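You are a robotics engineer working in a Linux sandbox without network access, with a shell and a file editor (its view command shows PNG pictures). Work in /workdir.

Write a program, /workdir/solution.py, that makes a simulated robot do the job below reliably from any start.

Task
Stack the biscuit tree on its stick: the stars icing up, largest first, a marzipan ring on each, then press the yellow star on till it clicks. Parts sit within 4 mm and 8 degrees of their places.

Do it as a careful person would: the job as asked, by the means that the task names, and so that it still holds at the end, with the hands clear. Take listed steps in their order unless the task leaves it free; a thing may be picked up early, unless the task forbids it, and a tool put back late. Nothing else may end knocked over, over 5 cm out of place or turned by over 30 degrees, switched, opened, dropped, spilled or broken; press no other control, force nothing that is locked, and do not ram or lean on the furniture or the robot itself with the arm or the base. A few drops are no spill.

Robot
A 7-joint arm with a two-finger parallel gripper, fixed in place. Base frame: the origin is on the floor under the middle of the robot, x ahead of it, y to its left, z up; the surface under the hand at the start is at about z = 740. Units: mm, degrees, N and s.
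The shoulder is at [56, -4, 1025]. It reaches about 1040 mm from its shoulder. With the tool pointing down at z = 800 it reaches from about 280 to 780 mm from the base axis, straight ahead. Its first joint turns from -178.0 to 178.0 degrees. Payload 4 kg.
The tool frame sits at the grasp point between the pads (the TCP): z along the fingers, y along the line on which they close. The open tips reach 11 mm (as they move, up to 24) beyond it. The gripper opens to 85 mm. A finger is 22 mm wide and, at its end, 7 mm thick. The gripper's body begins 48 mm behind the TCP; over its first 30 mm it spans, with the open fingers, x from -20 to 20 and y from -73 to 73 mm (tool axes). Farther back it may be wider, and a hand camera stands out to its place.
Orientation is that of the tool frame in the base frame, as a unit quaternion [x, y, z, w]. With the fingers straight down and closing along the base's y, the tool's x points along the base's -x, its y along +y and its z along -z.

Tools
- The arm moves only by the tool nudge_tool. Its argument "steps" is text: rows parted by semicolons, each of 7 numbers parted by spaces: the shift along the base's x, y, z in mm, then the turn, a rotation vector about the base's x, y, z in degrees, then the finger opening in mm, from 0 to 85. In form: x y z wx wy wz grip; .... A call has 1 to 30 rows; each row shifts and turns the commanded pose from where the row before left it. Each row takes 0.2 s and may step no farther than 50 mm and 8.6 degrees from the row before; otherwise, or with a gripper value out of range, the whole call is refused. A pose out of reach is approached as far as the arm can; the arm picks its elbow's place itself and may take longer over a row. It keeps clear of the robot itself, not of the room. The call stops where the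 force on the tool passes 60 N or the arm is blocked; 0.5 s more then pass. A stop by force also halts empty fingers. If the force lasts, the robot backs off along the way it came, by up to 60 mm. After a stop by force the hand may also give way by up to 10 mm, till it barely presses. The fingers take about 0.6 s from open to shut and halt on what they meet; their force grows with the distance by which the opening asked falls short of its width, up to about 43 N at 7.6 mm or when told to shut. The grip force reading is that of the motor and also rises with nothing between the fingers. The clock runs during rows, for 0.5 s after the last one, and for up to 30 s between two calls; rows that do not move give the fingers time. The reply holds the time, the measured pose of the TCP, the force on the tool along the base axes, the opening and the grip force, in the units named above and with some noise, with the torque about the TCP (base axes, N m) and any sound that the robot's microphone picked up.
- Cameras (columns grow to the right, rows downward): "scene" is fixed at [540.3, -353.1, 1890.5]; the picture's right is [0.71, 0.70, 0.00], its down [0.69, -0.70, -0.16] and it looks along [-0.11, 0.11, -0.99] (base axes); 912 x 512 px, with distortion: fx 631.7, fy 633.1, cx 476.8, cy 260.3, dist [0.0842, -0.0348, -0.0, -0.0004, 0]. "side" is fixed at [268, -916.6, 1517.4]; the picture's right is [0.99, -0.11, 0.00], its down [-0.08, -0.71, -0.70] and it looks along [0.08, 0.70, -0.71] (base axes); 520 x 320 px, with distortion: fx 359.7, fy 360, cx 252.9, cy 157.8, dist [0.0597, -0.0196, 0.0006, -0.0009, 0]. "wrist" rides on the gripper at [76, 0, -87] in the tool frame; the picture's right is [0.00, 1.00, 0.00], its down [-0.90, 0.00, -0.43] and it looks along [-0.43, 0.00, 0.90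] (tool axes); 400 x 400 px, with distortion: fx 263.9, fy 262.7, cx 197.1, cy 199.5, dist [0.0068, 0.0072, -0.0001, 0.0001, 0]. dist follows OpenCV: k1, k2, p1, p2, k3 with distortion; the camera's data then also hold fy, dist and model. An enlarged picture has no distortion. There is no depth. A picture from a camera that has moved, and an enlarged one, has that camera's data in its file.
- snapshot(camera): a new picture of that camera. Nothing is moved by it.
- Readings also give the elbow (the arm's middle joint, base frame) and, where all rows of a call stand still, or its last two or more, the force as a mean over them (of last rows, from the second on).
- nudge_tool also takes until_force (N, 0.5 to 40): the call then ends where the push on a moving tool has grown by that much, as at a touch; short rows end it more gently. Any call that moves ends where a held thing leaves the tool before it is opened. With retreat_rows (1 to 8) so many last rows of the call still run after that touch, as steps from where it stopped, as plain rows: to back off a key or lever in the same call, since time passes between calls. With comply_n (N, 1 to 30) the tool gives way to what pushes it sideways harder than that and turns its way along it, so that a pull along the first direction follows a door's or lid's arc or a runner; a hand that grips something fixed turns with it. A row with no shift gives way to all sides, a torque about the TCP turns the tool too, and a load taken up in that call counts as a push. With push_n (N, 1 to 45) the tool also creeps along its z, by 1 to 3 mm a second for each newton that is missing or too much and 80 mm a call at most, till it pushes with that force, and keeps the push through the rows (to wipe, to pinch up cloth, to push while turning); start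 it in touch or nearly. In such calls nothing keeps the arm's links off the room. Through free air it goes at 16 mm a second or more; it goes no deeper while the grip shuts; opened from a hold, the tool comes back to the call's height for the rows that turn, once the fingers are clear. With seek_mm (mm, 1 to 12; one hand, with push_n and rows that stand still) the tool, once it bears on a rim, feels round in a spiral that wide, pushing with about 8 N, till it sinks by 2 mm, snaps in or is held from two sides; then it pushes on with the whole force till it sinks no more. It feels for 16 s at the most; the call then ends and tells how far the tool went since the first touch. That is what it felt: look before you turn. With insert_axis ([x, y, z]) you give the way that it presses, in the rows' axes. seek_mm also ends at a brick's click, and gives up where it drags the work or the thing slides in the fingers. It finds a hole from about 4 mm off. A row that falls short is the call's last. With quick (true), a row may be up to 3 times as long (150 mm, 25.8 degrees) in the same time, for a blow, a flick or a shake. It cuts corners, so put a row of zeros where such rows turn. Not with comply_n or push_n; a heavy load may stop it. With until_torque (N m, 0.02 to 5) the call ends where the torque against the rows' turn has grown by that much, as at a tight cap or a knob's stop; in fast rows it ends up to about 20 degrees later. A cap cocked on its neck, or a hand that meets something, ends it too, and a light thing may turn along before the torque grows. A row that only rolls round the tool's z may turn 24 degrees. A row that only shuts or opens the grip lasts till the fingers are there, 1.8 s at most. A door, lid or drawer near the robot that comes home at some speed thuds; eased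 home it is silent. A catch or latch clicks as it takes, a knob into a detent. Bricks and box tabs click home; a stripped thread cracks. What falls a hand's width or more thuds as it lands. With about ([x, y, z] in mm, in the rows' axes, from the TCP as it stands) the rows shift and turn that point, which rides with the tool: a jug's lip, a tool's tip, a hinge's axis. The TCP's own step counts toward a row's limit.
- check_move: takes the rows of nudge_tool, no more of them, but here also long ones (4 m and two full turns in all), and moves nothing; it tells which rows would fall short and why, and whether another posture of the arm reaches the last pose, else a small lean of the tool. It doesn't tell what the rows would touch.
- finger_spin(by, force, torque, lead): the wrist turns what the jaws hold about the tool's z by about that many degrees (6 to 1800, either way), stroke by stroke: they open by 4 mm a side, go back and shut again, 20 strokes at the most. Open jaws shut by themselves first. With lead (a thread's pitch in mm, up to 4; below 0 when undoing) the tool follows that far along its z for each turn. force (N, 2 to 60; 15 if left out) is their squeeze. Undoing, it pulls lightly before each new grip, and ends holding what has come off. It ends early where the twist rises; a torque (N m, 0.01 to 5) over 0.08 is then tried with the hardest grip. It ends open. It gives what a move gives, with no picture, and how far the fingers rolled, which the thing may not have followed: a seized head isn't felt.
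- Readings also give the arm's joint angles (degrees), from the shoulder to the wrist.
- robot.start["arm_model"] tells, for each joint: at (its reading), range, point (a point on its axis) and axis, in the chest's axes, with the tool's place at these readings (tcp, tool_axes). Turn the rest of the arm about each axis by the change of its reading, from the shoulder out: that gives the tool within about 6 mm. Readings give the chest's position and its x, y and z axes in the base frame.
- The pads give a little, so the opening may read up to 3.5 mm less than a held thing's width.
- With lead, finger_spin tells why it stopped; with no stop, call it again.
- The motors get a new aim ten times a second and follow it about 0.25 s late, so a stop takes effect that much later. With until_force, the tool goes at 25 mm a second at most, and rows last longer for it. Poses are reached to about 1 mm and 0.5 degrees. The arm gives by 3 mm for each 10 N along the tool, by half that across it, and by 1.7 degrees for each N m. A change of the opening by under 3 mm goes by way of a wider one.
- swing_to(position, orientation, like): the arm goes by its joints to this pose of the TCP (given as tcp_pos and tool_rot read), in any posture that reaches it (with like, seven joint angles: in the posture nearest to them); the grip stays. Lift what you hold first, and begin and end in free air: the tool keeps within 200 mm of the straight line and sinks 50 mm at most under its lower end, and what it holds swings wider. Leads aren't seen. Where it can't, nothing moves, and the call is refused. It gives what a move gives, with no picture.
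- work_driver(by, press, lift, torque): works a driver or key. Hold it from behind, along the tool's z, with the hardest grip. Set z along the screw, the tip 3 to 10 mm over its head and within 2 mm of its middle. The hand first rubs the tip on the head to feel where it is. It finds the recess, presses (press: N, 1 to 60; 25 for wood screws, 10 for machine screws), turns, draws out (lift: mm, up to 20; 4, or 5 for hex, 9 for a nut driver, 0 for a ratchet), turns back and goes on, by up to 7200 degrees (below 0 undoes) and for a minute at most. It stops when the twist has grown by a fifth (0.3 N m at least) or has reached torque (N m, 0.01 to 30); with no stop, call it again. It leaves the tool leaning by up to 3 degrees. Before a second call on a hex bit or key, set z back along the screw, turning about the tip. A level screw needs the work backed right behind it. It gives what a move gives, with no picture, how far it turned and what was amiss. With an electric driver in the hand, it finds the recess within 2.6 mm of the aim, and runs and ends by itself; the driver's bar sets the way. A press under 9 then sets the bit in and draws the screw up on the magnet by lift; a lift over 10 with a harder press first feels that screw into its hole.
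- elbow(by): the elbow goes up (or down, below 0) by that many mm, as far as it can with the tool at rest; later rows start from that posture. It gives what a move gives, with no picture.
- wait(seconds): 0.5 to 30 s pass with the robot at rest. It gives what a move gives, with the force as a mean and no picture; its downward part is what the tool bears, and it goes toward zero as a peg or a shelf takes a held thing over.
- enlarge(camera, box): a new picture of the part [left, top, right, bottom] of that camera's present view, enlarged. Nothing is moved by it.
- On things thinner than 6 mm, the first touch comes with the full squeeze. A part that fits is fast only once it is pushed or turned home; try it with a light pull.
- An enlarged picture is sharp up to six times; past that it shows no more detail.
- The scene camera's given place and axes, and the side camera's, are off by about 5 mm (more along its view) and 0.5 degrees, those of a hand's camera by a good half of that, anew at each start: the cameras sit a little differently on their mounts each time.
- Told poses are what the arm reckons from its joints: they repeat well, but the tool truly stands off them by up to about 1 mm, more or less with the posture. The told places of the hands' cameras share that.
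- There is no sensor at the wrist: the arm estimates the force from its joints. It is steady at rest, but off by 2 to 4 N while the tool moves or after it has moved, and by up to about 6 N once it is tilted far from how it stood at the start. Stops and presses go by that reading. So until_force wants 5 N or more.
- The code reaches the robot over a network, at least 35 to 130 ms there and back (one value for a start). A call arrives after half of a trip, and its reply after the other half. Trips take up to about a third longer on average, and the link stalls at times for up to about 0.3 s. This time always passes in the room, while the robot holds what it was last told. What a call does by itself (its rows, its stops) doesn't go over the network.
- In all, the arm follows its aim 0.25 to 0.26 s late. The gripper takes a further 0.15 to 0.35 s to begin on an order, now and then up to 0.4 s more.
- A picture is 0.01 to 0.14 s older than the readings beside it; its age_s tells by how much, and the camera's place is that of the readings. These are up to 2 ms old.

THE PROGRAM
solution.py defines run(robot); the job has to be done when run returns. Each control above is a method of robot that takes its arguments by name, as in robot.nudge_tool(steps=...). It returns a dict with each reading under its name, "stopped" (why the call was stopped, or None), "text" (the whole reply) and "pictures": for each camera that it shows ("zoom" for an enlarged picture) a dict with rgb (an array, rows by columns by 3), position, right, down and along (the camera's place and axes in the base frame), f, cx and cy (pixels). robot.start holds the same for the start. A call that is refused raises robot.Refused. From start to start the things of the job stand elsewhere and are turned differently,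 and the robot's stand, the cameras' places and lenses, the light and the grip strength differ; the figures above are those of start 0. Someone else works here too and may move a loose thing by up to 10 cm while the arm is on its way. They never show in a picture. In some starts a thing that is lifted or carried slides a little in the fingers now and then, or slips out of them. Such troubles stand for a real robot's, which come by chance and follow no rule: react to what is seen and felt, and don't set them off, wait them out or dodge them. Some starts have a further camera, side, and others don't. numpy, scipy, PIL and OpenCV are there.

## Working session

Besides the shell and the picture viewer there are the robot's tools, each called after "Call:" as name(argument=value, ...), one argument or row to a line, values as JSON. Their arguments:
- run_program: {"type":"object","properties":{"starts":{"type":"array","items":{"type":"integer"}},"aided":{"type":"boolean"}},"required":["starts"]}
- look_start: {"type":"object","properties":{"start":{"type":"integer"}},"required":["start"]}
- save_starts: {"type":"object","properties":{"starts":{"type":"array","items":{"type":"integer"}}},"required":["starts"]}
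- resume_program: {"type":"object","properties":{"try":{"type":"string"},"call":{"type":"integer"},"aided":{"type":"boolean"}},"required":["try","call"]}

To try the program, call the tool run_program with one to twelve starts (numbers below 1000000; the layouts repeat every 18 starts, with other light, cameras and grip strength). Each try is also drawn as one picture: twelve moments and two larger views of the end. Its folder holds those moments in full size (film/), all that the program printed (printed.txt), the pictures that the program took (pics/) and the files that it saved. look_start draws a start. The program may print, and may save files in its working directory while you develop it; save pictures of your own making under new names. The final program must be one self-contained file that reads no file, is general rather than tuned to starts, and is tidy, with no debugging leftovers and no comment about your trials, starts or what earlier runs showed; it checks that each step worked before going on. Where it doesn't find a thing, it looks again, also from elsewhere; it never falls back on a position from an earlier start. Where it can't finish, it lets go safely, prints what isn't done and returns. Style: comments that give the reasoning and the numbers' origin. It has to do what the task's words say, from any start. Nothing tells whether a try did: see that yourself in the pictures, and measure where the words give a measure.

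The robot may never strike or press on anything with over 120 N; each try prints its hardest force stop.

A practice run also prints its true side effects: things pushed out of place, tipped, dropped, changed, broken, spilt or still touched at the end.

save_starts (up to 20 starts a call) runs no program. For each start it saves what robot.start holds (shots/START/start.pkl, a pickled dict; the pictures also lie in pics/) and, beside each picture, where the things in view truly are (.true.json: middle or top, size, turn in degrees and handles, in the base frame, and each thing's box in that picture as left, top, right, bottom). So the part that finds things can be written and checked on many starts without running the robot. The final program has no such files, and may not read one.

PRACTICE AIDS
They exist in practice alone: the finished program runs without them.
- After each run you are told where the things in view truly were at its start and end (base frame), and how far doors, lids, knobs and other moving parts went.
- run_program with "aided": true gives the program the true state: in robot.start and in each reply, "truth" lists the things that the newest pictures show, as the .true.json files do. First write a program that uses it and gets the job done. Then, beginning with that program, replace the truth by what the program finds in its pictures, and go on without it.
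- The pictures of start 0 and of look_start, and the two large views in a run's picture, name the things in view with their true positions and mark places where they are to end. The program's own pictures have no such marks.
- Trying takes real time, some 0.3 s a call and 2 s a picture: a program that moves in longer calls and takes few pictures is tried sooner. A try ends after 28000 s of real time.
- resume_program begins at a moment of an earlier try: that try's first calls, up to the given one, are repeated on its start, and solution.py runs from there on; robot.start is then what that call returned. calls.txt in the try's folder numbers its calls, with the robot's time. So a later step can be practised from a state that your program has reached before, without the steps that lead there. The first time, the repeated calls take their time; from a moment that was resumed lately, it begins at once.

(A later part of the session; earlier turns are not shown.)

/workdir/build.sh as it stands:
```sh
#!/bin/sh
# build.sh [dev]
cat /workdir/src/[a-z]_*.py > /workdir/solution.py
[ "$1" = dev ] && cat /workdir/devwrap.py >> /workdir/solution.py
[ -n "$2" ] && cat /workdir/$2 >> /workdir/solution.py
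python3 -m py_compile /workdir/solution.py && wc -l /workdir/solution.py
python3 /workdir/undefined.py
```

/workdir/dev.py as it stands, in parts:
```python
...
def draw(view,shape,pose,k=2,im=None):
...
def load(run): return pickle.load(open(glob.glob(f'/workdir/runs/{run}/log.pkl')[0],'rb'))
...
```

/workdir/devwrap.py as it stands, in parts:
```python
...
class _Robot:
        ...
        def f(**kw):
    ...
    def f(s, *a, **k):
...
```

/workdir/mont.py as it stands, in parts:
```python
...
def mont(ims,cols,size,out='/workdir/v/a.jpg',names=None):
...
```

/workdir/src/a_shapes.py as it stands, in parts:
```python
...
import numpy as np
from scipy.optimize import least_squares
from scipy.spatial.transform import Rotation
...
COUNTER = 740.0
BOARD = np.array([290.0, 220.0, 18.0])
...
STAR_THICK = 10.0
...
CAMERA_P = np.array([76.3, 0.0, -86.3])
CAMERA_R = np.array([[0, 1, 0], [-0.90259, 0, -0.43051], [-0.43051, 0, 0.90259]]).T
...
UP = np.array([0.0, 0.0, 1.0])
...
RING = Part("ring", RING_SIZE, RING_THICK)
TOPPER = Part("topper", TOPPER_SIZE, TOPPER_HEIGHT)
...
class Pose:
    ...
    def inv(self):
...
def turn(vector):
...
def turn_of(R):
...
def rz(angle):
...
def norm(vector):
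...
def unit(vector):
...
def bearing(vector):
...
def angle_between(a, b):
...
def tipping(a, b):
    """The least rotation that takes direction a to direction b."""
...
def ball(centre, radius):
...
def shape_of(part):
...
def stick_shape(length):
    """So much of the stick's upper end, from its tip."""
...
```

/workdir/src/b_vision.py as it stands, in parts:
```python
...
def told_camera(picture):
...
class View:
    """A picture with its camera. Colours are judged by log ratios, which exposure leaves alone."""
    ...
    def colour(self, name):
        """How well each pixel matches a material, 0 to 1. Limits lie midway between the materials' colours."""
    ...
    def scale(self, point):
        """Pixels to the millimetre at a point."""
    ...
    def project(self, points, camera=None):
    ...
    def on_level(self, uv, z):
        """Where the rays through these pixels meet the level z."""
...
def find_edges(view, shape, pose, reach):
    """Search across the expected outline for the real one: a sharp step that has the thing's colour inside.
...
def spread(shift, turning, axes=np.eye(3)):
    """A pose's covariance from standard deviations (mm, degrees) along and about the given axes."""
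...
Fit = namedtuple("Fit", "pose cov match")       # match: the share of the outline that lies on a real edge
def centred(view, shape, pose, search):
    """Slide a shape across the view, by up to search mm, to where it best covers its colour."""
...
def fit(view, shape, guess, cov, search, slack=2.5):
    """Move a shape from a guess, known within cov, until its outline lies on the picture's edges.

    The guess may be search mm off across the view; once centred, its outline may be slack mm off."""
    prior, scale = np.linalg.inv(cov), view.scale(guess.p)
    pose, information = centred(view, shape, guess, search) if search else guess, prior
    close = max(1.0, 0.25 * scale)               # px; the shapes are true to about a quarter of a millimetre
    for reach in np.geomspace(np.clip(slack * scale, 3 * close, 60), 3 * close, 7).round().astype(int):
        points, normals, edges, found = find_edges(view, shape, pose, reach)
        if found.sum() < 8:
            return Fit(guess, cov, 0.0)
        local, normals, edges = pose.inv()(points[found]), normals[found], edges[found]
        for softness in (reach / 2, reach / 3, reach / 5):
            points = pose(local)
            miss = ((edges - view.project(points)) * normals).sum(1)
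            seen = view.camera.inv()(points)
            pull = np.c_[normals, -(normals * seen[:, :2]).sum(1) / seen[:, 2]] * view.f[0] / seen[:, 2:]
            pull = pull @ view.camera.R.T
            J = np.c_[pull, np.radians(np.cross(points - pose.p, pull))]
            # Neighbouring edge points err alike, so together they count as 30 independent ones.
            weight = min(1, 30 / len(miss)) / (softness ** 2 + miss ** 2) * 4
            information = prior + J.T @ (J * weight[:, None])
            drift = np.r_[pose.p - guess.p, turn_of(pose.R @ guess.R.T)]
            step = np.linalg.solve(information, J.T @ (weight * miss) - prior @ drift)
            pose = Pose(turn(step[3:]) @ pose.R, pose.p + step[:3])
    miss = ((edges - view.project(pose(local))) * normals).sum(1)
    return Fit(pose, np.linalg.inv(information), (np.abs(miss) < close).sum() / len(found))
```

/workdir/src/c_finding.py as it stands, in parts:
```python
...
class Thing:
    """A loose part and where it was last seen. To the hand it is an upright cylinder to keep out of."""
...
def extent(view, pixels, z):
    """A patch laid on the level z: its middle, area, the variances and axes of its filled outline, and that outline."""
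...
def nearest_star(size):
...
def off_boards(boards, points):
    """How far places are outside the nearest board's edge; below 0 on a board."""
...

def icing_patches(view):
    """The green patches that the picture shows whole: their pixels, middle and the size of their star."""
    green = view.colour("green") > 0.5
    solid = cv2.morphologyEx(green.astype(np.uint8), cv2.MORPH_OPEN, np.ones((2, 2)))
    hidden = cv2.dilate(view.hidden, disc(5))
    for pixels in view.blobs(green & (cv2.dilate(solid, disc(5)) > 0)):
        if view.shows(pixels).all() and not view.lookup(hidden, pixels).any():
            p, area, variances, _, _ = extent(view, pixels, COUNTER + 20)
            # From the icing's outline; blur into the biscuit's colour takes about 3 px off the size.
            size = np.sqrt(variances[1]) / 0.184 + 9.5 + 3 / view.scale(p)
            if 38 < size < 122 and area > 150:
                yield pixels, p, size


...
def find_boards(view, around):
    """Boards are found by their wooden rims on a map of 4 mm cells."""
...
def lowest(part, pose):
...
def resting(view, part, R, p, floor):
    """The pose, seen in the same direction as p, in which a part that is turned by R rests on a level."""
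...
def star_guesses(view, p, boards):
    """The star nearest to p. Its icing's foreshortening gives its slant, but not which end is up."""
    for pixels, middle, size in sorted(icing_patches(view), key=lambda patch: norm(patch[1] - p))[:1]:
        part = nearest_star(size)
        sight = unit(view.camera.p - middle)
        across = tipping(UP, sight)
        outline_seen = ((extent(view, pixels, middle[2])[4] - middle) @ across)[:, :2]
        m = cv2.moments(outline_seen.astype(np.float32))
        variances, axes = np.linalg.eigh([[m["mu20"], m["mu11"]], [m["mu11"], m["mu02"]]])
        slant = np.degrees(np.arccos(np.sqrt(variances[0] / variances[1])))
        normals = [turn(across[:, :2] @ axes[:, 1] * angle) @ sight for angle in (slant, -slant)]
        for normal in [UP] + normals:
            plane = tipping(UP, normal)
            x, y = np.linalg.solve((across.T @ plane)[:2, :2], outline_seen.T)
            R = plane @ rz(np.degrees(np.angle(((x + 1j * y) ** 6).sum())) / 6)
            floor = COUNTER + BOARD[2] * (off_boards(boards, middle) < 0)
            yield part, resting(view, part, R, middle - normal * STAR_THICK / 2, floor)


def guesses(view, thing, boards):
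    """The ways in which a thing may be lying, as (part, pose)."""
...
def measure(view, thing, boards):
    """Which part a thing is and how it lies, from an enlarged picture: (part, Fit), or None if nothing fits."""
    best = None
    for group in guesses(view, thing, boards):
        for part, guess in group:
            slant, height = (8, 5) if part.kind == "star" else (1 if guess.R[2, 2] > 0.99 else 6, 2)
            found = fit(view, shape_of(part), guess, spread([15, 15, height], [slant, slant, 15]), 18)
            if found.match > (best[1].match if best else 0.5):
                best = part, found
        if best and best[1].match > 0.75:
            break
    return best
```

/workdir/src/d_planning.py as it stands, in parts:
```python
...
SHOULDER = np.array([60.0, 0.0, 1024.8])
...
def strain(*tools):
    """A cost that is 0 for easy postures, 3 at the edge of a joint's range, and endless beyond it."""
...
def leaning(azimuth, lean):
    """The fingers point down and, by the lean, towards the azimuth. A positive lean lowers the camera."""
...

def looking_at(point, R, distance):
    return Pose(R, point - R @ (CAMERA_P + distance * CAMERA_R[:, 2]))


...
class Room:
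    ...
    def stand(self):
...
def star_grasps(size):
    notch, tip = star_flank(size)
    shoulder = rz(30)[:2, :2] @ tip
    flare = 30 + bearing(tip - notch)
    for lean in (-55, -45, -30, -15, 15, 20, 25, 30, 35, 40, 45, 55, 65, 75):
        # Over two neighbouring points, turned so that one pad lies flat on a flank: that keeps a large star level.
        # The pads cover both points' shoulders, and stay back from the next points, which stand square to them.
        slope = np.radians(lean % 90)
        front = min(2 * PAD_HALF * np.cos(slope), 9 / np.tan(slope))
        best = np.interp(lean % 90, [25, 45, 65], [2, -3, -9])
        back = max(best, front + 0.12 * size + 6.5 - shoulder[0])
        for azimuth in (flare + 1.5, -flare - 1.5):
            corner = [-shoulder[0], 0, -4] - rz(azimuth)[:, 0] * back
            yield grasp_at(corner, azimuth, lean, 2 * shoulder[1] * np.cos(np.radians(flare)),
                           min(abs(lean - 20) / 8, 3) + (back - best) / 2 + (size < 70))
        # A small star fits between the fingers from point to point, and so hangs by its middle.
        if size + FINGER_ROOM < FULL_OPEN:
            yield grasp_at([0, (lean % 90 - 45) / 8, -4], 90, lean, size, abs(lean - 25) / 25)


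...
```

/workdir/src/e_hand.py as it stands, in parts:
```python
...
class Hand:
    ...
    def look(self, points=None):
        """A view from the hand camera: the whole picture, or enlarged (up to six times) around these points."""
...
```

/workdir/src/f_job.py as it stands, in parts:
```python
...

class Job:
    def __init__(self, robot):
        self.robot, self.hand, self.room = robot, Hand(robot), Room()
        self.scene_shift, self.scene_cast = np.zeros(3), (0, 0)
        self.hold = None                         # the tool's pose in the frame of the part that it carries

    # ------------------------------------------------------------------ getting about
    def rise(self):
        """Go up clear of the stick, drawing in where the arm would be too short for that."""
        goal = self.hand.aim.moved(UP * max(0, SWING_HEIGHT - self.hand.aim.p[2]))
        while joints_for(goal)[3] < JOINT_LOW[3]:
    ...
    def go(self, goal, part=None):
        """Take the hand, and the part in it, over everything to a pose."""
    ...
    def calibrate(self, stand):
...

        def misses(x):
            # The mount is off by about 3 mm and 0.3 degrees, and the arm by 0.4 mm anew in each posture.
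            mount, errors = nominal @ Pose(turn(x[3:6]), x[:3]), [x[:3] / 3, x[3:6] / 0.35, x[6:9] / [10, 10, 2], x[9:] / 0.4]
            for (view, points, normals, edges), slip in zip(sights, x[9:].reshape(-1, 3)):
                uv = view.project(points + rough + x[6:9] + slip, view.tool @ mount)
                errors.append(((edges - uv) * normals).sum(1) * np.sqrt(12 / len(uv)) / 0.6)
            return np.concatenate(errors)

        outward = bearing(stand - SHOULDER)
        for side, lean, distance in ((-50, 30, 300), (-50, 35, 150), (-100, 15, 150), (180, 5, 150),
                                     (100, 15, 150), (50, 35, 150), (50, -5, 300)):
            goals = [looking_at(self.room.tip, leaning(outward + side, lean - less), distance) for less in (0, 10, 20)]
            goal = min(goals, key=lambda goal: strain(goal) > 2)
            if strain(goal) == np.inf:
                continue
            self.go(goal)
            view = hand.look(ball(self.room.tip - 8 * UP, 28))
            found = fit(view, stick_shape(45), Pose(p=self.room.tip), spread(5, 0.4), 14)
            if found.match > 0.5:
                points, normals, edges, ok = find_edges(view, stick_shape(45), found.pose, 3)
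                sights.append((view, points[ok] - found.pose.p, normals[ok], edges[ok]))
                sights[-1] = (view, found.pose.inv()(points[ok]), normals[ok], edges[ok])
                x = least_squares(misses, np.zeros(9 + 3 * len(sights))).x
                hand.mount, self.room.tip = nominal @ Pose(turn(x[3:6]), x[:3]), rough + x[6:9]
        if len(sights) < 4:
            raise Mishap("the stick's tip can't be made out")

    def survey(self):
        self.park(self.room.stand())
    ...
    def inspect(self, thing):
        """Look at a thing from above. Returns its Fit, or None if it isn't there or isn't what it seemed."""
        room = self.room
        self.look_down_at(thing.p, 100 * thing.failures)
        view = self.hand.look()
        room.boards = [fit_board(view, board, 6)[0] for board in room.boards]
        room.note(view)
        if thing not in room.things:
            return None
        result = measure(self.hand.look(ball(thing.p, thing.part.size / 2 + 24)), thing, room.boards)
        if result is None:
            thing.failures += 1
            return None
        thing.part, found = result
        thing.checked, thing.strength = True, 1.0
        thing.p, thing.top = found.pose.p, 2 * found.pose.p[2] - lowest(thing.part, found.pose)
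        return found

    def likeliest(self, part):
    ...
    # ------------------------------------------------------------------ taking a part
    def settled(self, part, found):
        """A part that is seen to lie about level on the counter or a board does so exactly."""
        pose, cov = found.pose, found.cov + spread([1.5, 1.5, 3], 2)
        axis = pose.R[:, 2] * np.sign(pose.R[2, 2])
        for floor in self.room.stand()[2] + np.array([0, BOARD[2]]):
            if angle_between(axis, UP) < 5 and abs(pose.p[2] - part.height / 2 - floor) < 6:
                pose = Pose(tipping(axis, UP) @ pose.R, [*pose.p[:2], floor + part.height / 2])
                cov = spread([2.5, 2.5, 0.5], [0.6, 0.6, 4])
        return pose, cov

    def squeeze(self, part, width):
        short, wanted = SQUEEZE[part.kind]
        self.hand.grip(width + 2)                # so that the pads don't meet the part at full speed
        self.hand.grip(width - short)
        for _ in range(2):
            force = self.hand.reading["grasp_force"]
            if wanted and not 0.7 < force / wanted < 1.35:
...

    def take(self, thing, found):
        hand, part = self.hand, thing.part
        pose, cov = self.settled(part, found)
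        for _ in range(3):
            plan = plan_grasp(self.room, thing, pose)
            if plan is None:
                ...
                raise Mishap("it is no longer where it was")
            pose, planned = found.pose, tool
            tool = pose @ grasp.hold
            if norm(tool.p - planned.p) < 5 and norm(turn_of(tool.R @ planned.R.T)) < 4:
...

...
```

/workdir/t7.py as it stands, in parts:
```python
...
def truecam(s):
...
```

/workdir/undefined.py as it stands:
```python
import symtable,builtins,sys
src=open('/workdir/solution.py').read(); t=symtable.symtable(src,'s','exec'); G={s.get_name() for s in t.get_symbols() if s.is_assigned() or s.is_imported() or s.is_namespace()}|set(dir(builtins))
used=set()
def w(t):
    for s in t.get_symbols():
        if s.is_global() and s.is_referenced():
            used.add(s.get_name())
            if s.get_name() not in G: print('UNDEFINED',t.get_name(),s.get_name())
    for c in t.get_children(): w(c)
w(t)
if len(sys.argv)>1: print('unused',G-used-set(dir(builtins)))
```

View /workdir/v/a.jpg

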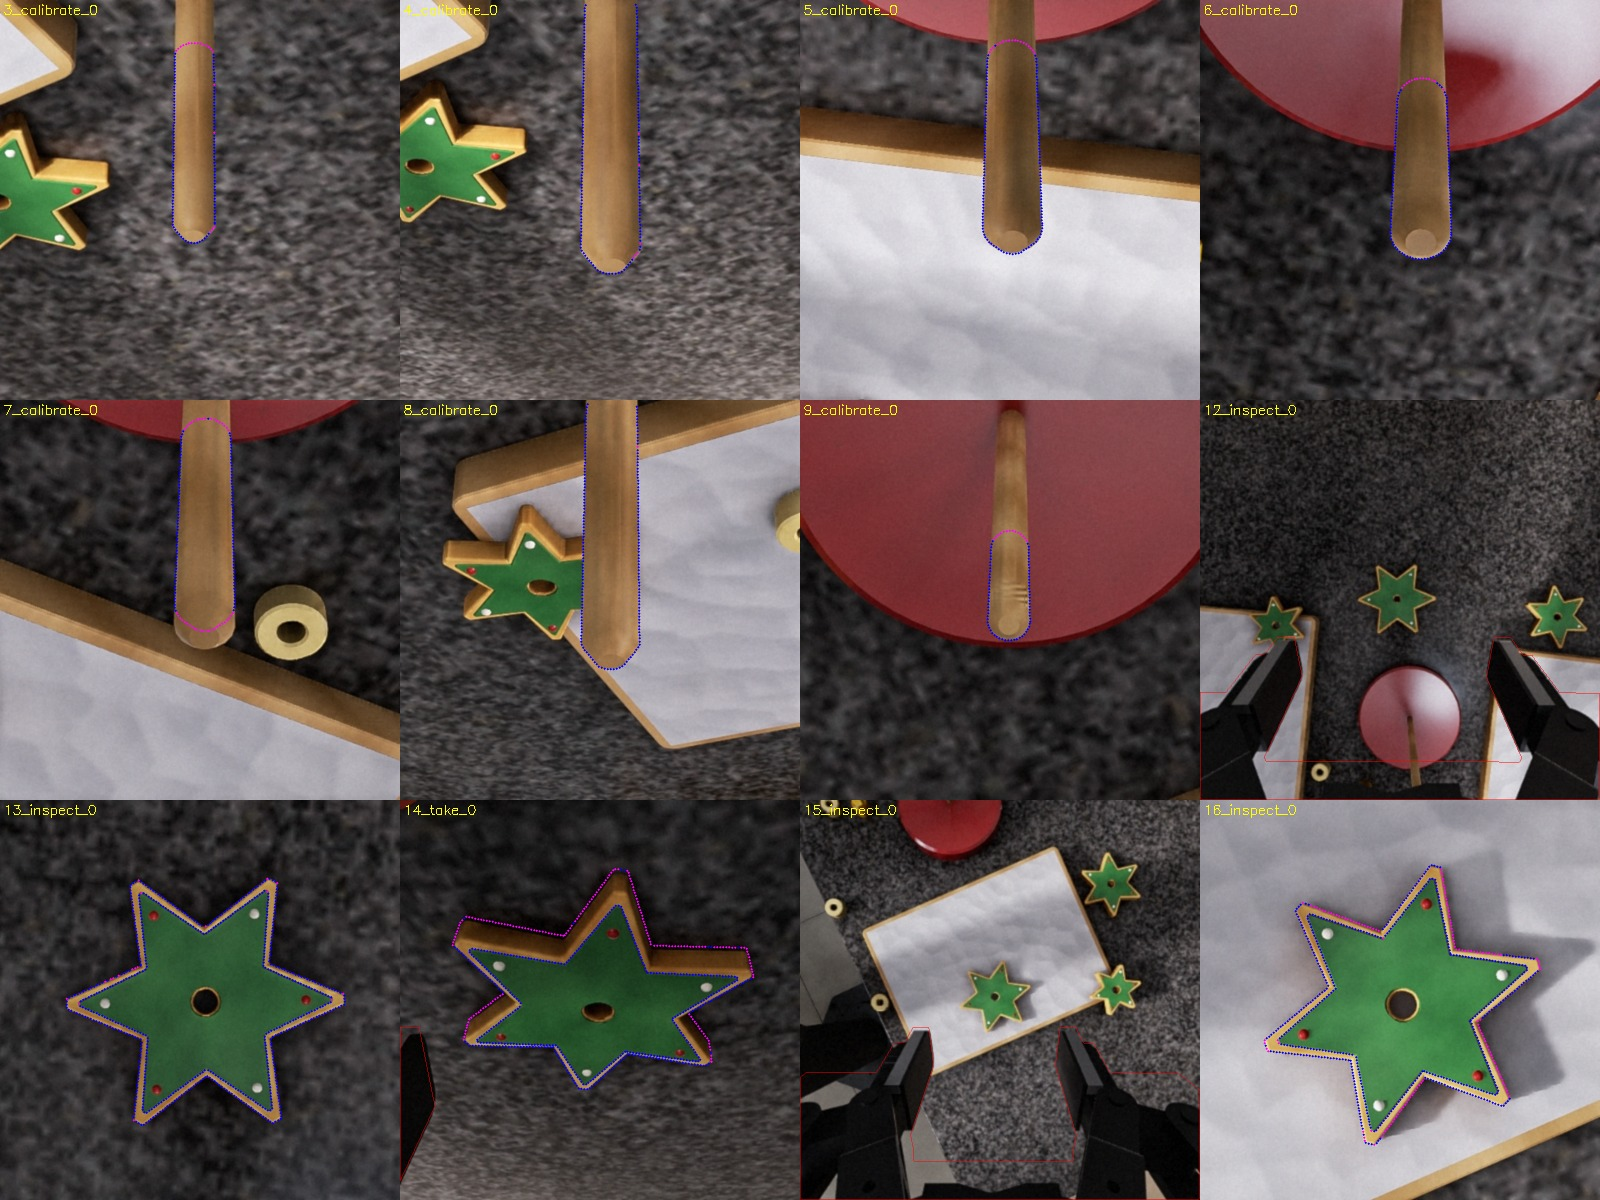

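```bash
cd /workdir && python3 - <<'E'
s=open('src/d_planning.py').read()
s=s.replace('''        for azimuth in (flare + 1.5, -flare - 1.5):
            corner = [-shoulder[0], 0, -4] - rz(azimuth)[:, 0] * back
''','''        for azimuth in (31.5 + flare, 28.5 - flare):
            corner = rz(30) @ [-shoulder[0], 0, -4] - rz(azimuth)[:, 0] * back
''')
s=s.replace('''def looking_at(point, R, distance):
    return Pose(R, point - R @ (CAMERA_P + distance * CAMERA_R[:, 2]))''','''def looking_at(point, R, distance, right=0.0, down=0.0):
    """The tool's pose that has a point so far ahead of the camera, and by these shares of that off its axis."""
    return Pose(R, point - R @ (CAMERA_P + distance * CAMERA_R @ [right, down, 1]))''')
open('src/d_planning.py','w').write(s)

s=open('src/b_vision.py').read()
s=s.replace('''    prior, scale = np.linalg.inv(cov), view.scale(guess.p)
    pose, information = centred(view, shape, guess, search) if search else guess, prior
''','''    scale = view.scale(guess.p)
    # A seventh unknown: blur and glare move all edges in or out a little, which is not to be read as distance.
    prior, swell = np.linalg.inv(block_diag(cov, (0.4 + 0.08 * scale) ** 2)), 0.0
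    pose = centred(view, shape, guess, search) if search else guess
''')
s=s.replace("miss = ((edges - view.project(points)) * normals).sum(1)\n","miss = ((edges - view.project(points)) * normals).sum(1) - swell\n")
s=s.replace("np.radians(np.cross(points - pose.p, pull))]","np.radians(np.cross(points - pose.p, pull)), np.ones(len(pull))]")
s=s.replace("turn_of(pose.R @ guess.R.T)]","turn_of(pose.R @ guess.R.T), swell]")
s=s.replace("pose = Pose(turn(step[3:]) @ pose.R, pose.p + step[:3])","pose, swell = Pose(turn(step[3:6]) @ pose.R, pose.p + step[:3]), swell + step[6]")
s=s.replace("miss = ((edges - view.project(pose(local))) * normals).sum(1)\n","miss = ((edges - view.project(pose(local))) * normals).sum(1) - np.clip(swell, -close, close)\n")
s=s.replace("np.linalg.inv(information), (np.abs","np.linalg.inv(information)[:6, :6], (np.abs")
open('src/b_vision.py','w').write(s)
s=open('src/a_shapes.py').read()
s=s.replace("from scipy.optimize","from scipy.linalg import block_diag\nfrom scipy.optimize")
open('src/a_shapes.py','w').write(s)

s=open('src/f_job.py').read()
i=s.index('        def misses(x):'); j=s.index('        if len(sights) < 4')
s=s[:i]+'''        def misses(x):
            # The mount is off by about 3 mm and 0.3 degrees. Anew in each view, the arm is off by 0.4 mm
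            # and the outline is swollen by a pixel.
            mount, each = nominal @ Pose(turn(x[3:6]), x[:3]), x[9:].reshape(-1, 4)
            errors = [x[:3] / 4, x[3:6] / 0.35, x[6:9] / [15, 15, 1.5], (each / [0.4, 0.4, 0.4, 1.5]).ravel()]
            for (view, points, normals, edges), own in zip(sights, each):
                uv = view.project(points + rough + x[6:9] + own[:3], view.tool @ mount)
                errors.append((((edges - uv) * normals).sum(1) - own[3]) * np.sqrt(30 / len(uv)))
            return np.concatenate(errors)

        outward = bearing(stand - SHOULDER)
        for side, lean, *place in CALIBRATION_VIEWS:
            goals = [looking_at(self.room.tip, leaning(outward + side, lean - less), *place) for less in (0, 10, 20)]
            goal = min(goals, key=lambda goal: strain(goal) > 2)
            if strain(goal) == np.inf:
                continue
            self.go(goal)
            view = hand.look(ball(self.room.tip - 8 * UP, 28))
            # Beside the wooden rim of a board the tip is hard to find by colour, but by then it is nearly known.
            tries = [fit(view, stick_shape(45), Pose(p=self.room.tip), spread(5, 0.4), search, slack=4) for search in (14, 0)]
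            found = max(tries, key=lambda found: found.match)
            points, normals, edges, ok = find_edges(view, stick_shape(45), found.pose, 3)
            points = found.pose.inv()(points)
            if found.match > 0.5 and ok[points[:, 2] > -3.01].mean() > 0.5:
                sights.append((view, points[ok], normals[ok], edges[ok]))
                x = least_squares(misses, np.zeros(9 + 4 * len(sights)), loss="soft_l1", f_scale=2).x
                hand.mount, self.room.tip = nominal @ Pose(turn(x[3:6]), x[:3]), rough + x[6:9]
'''+s[j:]
s=s.replace('''

class Job:''','''
# The hand's heading (from outward) and lean, the tip's distance, and how far right and down it is in the picture.
CALIBRATION_VIEWS = ((-50, 25, 300, 0, 0), (-50, 30, 160, 0, 0), (-100, 15, 160, 0.5, -0.2), (-100, 15, 160, -0.5, -0.2),
                     (180, 10, 160, 0, -0.5), (100, 15, 160, 0.5, -0.2), (100, 15, 160, -0.5, -0.2),
                     (50, 30, 160, 0, 0), (50, 0, 300, 0, 0))


class Job:''')
s=s.replace("len(sights) < 4","len(sights) < 5")
s=s.replace('''            pose, planned = found.pose, tool
''','''            pose, planned = self.settled(part, found, view)[0], tool
''')
i=s.index('    def settled('); j=s.index('    def squeeze')
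s=s[:i]+'''    def settled(self, part, found, view):
        """A picture tells distance worst. So slide a part along the line of sight till it rests on something."""
        pose, cov = found.pose, found.cov + spread([2, 2, 1.5], 2)
        axis = pose.R[:, 2] * np.sign(pose.R[2, 2])
        if angle_between(axis, UP) < 4:
            pose, cov = Pose(tipping(axis, UP) @ pose.R, pose.p), spread([2.5, 2.5, 0.5], [1, 1, 4])
        for floor in self.room.stand()[2] + np.array([0, BOARD[2]]):
            if abs(lowest(part, pose) - floor) < 7:
                return resting(view, part, pose.R, pose.p, floor), cov
        return pose, cov + spread([0, 0, 6], 0)

'''+s[j:]
s=s.replace('''        result = measure(self.hand.look(ball(thing.p, thing.part.size / 2 + 24)), thing, room.boards)
''','''        view = self.hand.look(ball(thing.p, thing.part.size / 2 + 24))
        result = measure(view, thing, room.boards)
''')
s=s.replace('''        thing.p, thing.top = found.pose.p, 2 * found.pose.p[2] - lowest(thing.part, found.pose)
        return found
''','''        pose, cov = self.settled(thing.part, found, view)
        thing.p, thing.top = pose.p, 2 * pose.p[2] - lowest(thing.part, pose)
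        return Fit(pose, cov, found.match)
''')
s=s.replace("        pose, cov = self.settled(part, found)\n","        pose, cov, _ = found\n")
open('src/f_job.py','w').write(s)
E
cat > t11.py <<'E'
from dev import *
from t7 import truecam
for s in (12,0,7):
  v0,S,_=truecam(s); B=find_boards(v0,S); o=[]
  for n,r,t,last in pickle.load(open(f'runs/007_start{s}/log.pkl','rb')):
    c=r['pictures']['zoom']; v=View(c,told_camera(c)); P=np.array(t['centre'])
    part={'star':nearest_star(t['size'][0]),'suga':TOPPER,'marz':RING}[n[:4]]
    e=''
    if n[:4]=='star':
        px,p,size=min(icing_patches(v),key=lambda x:norm(x[1]-P)); sd=np.sqrt(extent(v,px,P[2]+5)[2][1]); e='est %.1f sd %.2f'%(size,sd)
    t0=time.time(); m=measure(v,Thing(part,P+[4,-5,0],0,1),B)
    print(s,n,t['tilt'],e,m and (m[0].size,round(m[1].match,2),(m[1].pose.p-P).round(1),round(angle_between(UP,m[1].pose.R[:,2]),1)),round(time.time()-t0,1))
E
python3 t11.py | sed 's/np.float64//g'
```

```text
12 star108 0 est 110.6 sd 18.99 (108, (0.9), array([ 2.5,  1.2, -1.6]), (1.6)) 0.2
12 star98 0 est 105.7 sd 17.12 (108, (0.7), array([  1.7,   1. , -27.7]), (3.8)) 0.4
12 star88 0 est 90.7 sd 15.24 (88, (0.93), array([ 2.3,  1.6, -2.7]), (1.1)) 0.5
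12 star78 0 est 84.5 sd 13.32 None 0.4
12 star68 0 est 74.2 sd 11.49 None 0.3
12 star58 0 est 56.3 sd 8.76 (58, (0.76), array([ 1.9,  2.1, -4.1]), (2.2)) 0.3
12 star48 0 est 47.1 sd 7.03 (48, (0.71), array([ 3.6,  2.3, -6. ]), (3.2)) 0.3
12 suga41 0  (41.0, (0.8), array([ 1.5,  1.6, -4.1]), (0.2)) 0.5
0 star108 18 est 116.6 sd 19.28 (108, (0.78), array([0.6, 1.4, 1. ]), (17.1)) 0.3
0 star98 12 est 104.4 sd 17.29 (108, (0.97), array([  3.4,   1.1, -30.1]), (11.5)) 0.3
0 star88 0 est 91.6 sd 15.42 (88, (0.92), array([1.9, 1.7, 0.8]), (1.2)) 0.3
0 star78 0 est 85.3 sd 13.48 None 0.3
0 star68 0 est 71.0 sd 11.52 (68, (0.93), array([ 2.4,  1.9, -0.4]), (1.0)) 0.3
0 star58 40 est 59.6 sd 8.94 (58, (0.64), array([ 1.3,  2.5, -4.6]), (40.2)) 0.3
0 star48 0 est 47.6 sd 7.13 (48, (0.76), array([ 1.6,  1. , -2. ]), (2.4)) 0.3
0 suga41 0  (41.0, (0.88), array([ 2. ,  2.4, -1.7]), (0.2)) 0.6
7 star108 14 est 113.9 sd 18.86 (108, (0.83), array([-2. , -0.9, -5.1]), (14.5)) 0.3
7 star98 0 est 104.9 sd 16.97 (108, (0.59), array([ -1.3,   2.4, -28.2]), (2.8)) 0.3
7 star88 16 est 92.9 sd 15.10 (88, (0.87), array([-3.3,  2.1, -5.8]), (16.4)) 0.3
7 star78 27 est 82.1 sd 12.98 (78, (0.58), array([-2.6, -1.1, -7.4]), (27.5)) 0.3
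7 star68 0 est 68.7 sd 11.10 (68, (0.93), array([-1.9,  2.3, -5.4]), (1.8)) 0.3
7 marz24 90  None 1.0
7 star58 0 est 55.9 sd 8.68 (58, (0.75), array([-2.9, -0.9, -5.5]), (1.4)) 0.2
7 star48 0 est 46.7 sd 6.96 (48, (0.73), array([-2.4, -0.3, -7.2]), (1.0)) 0.2
```

```bash
cd /workdir && python3 - <<'E'
s=open('src/c_finding.py').read()
s=s.replace("def icing_patches(view):","def icing_patches(view, boards):").replace("icing_patches(view)","icing_patches(view, boards)")
s=s.replace('''            p, area, variances, _, _ = extent(view, pixels, COUNTER + 20)
            # From the icing's outline; blur into the biscuit's colour takes about 3 px off the size.
            size = np.sqrt(variances[1]) / 0.184 + 9.5 + 3 / view.scale(p)
''','''            raised = off_boards(boards, view.on_level(pixels, COUNTER + 28)).min() < 0
            p, area, variances, _, _ = extent(view, pixels, COUNTER + STAR_THICK + BOARD[2] * raised)
            # The icing's standard deviation along its longest axis tells the size; blur takes 0.3 px off it.
            deviation = np.sqrt(variances[1]) + 0.3 / view.scale(p)
            size = np.interp(deviation, [0, 7.1, 8.95, 11.3, 13.35, 19.1, 38], [10, 48, 58, 68, 78, 108, 208])
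''')
s=s.replace('''        part = nearest_star(size)
        sight = unit(view.camera.p - middle)''','''        sight = unit(view.camera.p - middle)''')
s=s.replace('''            yield part, resting(view, part, R, middle - normal * STAR_THICK / 2, floor)''','''            for part in {nearest_star(size - 2.5), nearest_star(size + 2.5)}:
                yield part, resting(view, part, R, middle - normal * STAR_THICK / 2, floor)''')
s=s.replace('''            if found.match > (best[1].match if best else 0.5):''','''            # A star of the wrong size fits as well, but 30 mm or more above or below where it could lie.
            grounded = -14 < lowest(part, found.pose) - COUNTER < 14 + BOARD[2] * (off_boards(boards, found.pose.p) < 8)
            if grounded and found.match > (best[1].match if best else 0.45):''')
open('src/c_finding.py','w').write(s)
E
sed -i 's/icing_patches(v)/icing_patches(v,B)/' t11.py; python3 t11.py | sed 's/np.float64//g' | awk '{print $1,$2,$5,$8,$9}' | tr '\n' ';'; python3 t6.py | grep -oE "^[0-9]+|[sw]:[0-9>]+|MISS[^]]*" | tr '\n' ' '
cat > t12.py <<'E'
from dev import *
n,r,t,last=[x for x in pickle.load(open(f'runs/007_start7/log.pkl','rb')) if x[0][0]=='m'][0]
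c=r['pictures']['zoom']; v=View(c,told_camera(c)); P=np.array(t['centre']); print(t)
fs=[fit(v,shape_of(RING),g,spread([15,15,2],[6,6,15]),18) for p,g in guesses(v,Thing(RING,P,0,1),[])[1]]
print([round(f.match,2) for f in fs]); f=max(fs,key=lambda f:f.match)
print(v.redness[230,210],v.yellowness[230,210],np.median(v.redness),np.median(v.yellowness))
mont([draw(v,shape_of(RING),f.pose),cv2.cvtColor((v.colour('cream')*255).astype('u1'),8)],2,400)
E
python3 t12.py
```

```text
12 star108 107.9 (108, (0.9),;12 star98 98.2 (98, (0.74),;12 star88 88.3 (88, (0.93),;12 star78 78.3 (78, (0.87),;12 star68 69.3 (68, (0.79),;12 star58 57.3 (58, (0.76),;12 star48 47.9 (48, (0.71),;12 suga41 (0.8), 1.6, -4.1]),;0 star108 108.3 (108, (0.79),;0 star98 96.9 (98, (0.9),;0 star88 89.2 (88, (0.92),;0 star78 79.1 (78, (0.81),;0 star68 69.4 (68, (0.93),;0 star58 58.0 (58, (0.65),;0 star48 48.5 (48, (0.76),;0 suga41 (0.88), , 2.4,;7 star108 105.7 (108, (0.83),;7 star98 97.3 (98, (0.75),;7 star88 86.2 (88, (0.86),;7 star78 76.2 (78, (0.58),;7 star68 67.4 (68, (0.93),;7 marz24 0.8  ;7 star58 56.9 (58, (0.75),;7 star48 47.5 (48, (0.73),;0 s:78>68 MISSw star[693 188 w:78>68 1 s:98>88 s:88>78 s:78>68 2 s:108>98 s:98>88 s:88>78 s:78>68 s:68>58 MISSs ring[ 511 -301 w:108>98 3 s:108>98 w:108>98 w:98>88 4 s:98>88 s:88>78 s:78>68 w:108>98 w:48>58 5 s:108>98 s:98>88 s:88>78 s:78>68 s:68>58 6 s:98>88 s:88>78 7 s:108>98 s:98>88 s:88>78 s:78>68 w:108>98 w:78>68 8 s:108>98 s:98>88 s:88>78 s:78>68 w:98>88 w:88>78 9 s:88>78 s:78>68 w:108>98 w:78>68 10 s:98>88 s:78>68 11 s:108>88 s:98>88 s:88>78 s:68>58 s:58>48 12 s:108>98 s:88>78 s:78>68 w:78>68 13 s:108>98 s:98>88 s:88>78 s:78>68 w:98>88 14 s:98>88 s:88>78 s:78>68 15 s:108>98 s:98>88 s:88>78 s:78>68 w:88>78 w:78>68 16 s:108>98 s:98>88 s:88>78 s:78>68 w:98>88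 MISSw star[ 314 -607 17 s:98>88 s:88>78 s:78>68 s:58>48 w:88>78 w:78>68 {'name': 'marzipan ring', 'centre': [366.0, -176.0, 751.0], 'size': [24.0, 23.0, 12.0], 'yaw': 133.0, 'tilt': 90, 'foot_top_z': [736.0, 766.0]}
[np.float64(0.09), np.float64(0.15), 0.0, np.float64(0.2), np.float64(0.09), np.float64(0.21), np.float64(0.37), np.float64(0.28), np.float64(0.39), np.float64(0.06), np.float64(0.09), np.float64(0.08), np.float64(0.09), np.float64(0.09), np.float64(0.08), np.float64(0.19), np.float64(0.11)]
0.14972687 0.38668346 0.06750822 -0.019555092
```

```bash
cd /workdir && python3 - <<'E'
s=open('src/c_finding.py').read()
s=s.replace("blur takes 0.3 px off it","blur takes 0.7 px off it").replace("+ 0.3 / view.scale(p)","+ 0.7 / view.scale(p)").replace("[0, 7.1, 8.95, 11.3, 13.35, 19.1, 38]","[0, 7.4, 9.2, 11.4, 13.4, 19.1, 38]")
open('src/c_finding.py','w').write(s)
E
python3 t6.py | grep -oE "^[0-9]+|[sw]:[0-9>]+" | tr '\n' ' '; sed -i 's/View(c,told_camera(c))/View(c,told_camera(c),(.065,-.02))/' t12.py; python3 t12.py | sed 's/np.float64//g'; ./build.sh dev
```

```text
0 1 2 s:98>88 s:88>78 s:78>68 w:108>98 3 4 w:48>58 5 s:108>98 6 7 s:88>78 w:108>98 8 w:98>88 9 w:108>98 w:78>68 10 11 s:108>88 12 13 w:98>88 14 15 16 17 s:58>48 {'name': 'marzipan ring', 'centre': [366.0, -176.0, 751.0], 'size': [24.0, 23.0, 12.0], 'yaw': 133.0, 'tilt': 90, 'foot_top_z': [736.0, 766.0]}
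[(0.08), (0.17), (0.33), 0.0, (0.16), (1.0), (1.0), (1.0), (1.0), (0.22), (0.23), (0.23), (0.3), (0.23), (0.22), (0.23), (0.32)]
0.08472687 0.40668347 0.002508223 0.0004449077
1446 /workdir/solution.py
```

Call:
run_program(
  starts=[12],
  aided=true,
)

```text
start 12: the program ran to its end; ended at 521 s after 283 calls; force stops 0; side effects: none; picture: runs/010_start12/film.png
truly, at the start (base frame, mm): tree stand middle [542.0, -258.0, 834.0], turned -134.0 degrees; star biscuit middle [677.0, -348.0, 745.0], turned -129.0 degrees; marzipan ring middle [682.0, -127.0, 764.0], turned 129.0 degrees; star biscuit middle [314.0, -405.0, 763.0], turned -113.0 degrees; marzipan ring middle [355.0, -154.0, 746.0], turned 75.0 degrees; star biscuit middle [516.0, -503.0, 745.0], turned -94.0 degrees; marzipan ring middle [647.0, 119.0, 746.0], turned 82.0 degrees; star biscuit middle [752.0, -202.0, 763.0], turned -93.0 degrees; marzipan ring middle [561.0, -113.0, 746.0], turned -12.0 degrees; star biscuit middle [377.0, -553.0, 763.0], turned 67.0 degrees; marzipan ring middle [253.0, -258.0, 746.0], turned -167.0 degrees; star biscuit middle [748.0, 92.0, 745.0], turned 131.0 degrees; marzipan ring middle [486.0, -102.0, 746.0], turned -48.0 degrees; star biscuit middle [846.0, 13.0, 745.0], turned -76.0 degrees; marzipan ring middle [177.0, -330.0, 746.0], turned 164.0 degrees; sugar star middle [500.0, -141.0, 763.0], turned 52.0 degrees
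truly, at the end (base frame, mm): tree stand middle [542.0, -257.0, 834.0], turned -134.0 degrees; star biscuit middle [541.0, -257.0, 765.0], turned -91.0 degrees; marzipan ring middle [542.0, -257.0, 841.0], turned 112.0 degrees; star biscuit middle [541.0, -258.0, 787.0], turned -104.0 degrees; marzipan ring middle [542.0, -257.0, 776.0], turned 111.0 degrees; star biscuit middle [541.0, -258.0, 809.0], turned -92.0 degrees; marzipan ring middle [541.0, -258.0, 863.0], turned 8.0 degrees; star biscuit middle [542.0, -257.0, 830.0], turned -122.0 degrees; marzipan ring middle [542.0, -257.0, 819.0], turned 12.0 degrees; star biscuit middle [542.0, -257.0, 852.0], turned 104.0 degrees; marzipan ring middle [253.0, -258.0, 746.0], turned -167.0 degrees; star biscuit middle [748.0, 92.0, 745.0], turned 131.0 degrees; marzipan ring middle [542.0, -257.0, 798.0], turned -68.0 degrees; star biscuit middle [846.0, 13.0, 745.0], turned -76.0 degrees; marzipan ring middle [177.0, -330.0, 746.0], turned 164.0 degrees; sugar star middle [500.0, -141.0, 763.0], turned 52.0 degrees
star 1: it is no longer where it was
NOT SEATED
NOT SEATED
NOT SEATED
NOT SEATED
ring 10: it is no longer where it was
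star 11: the hand has no room to take it
star 11: the hand has no room to take it
star 11: the hand has no room to take it
not done gave up
stacked 10 real 364 cpu 45
```

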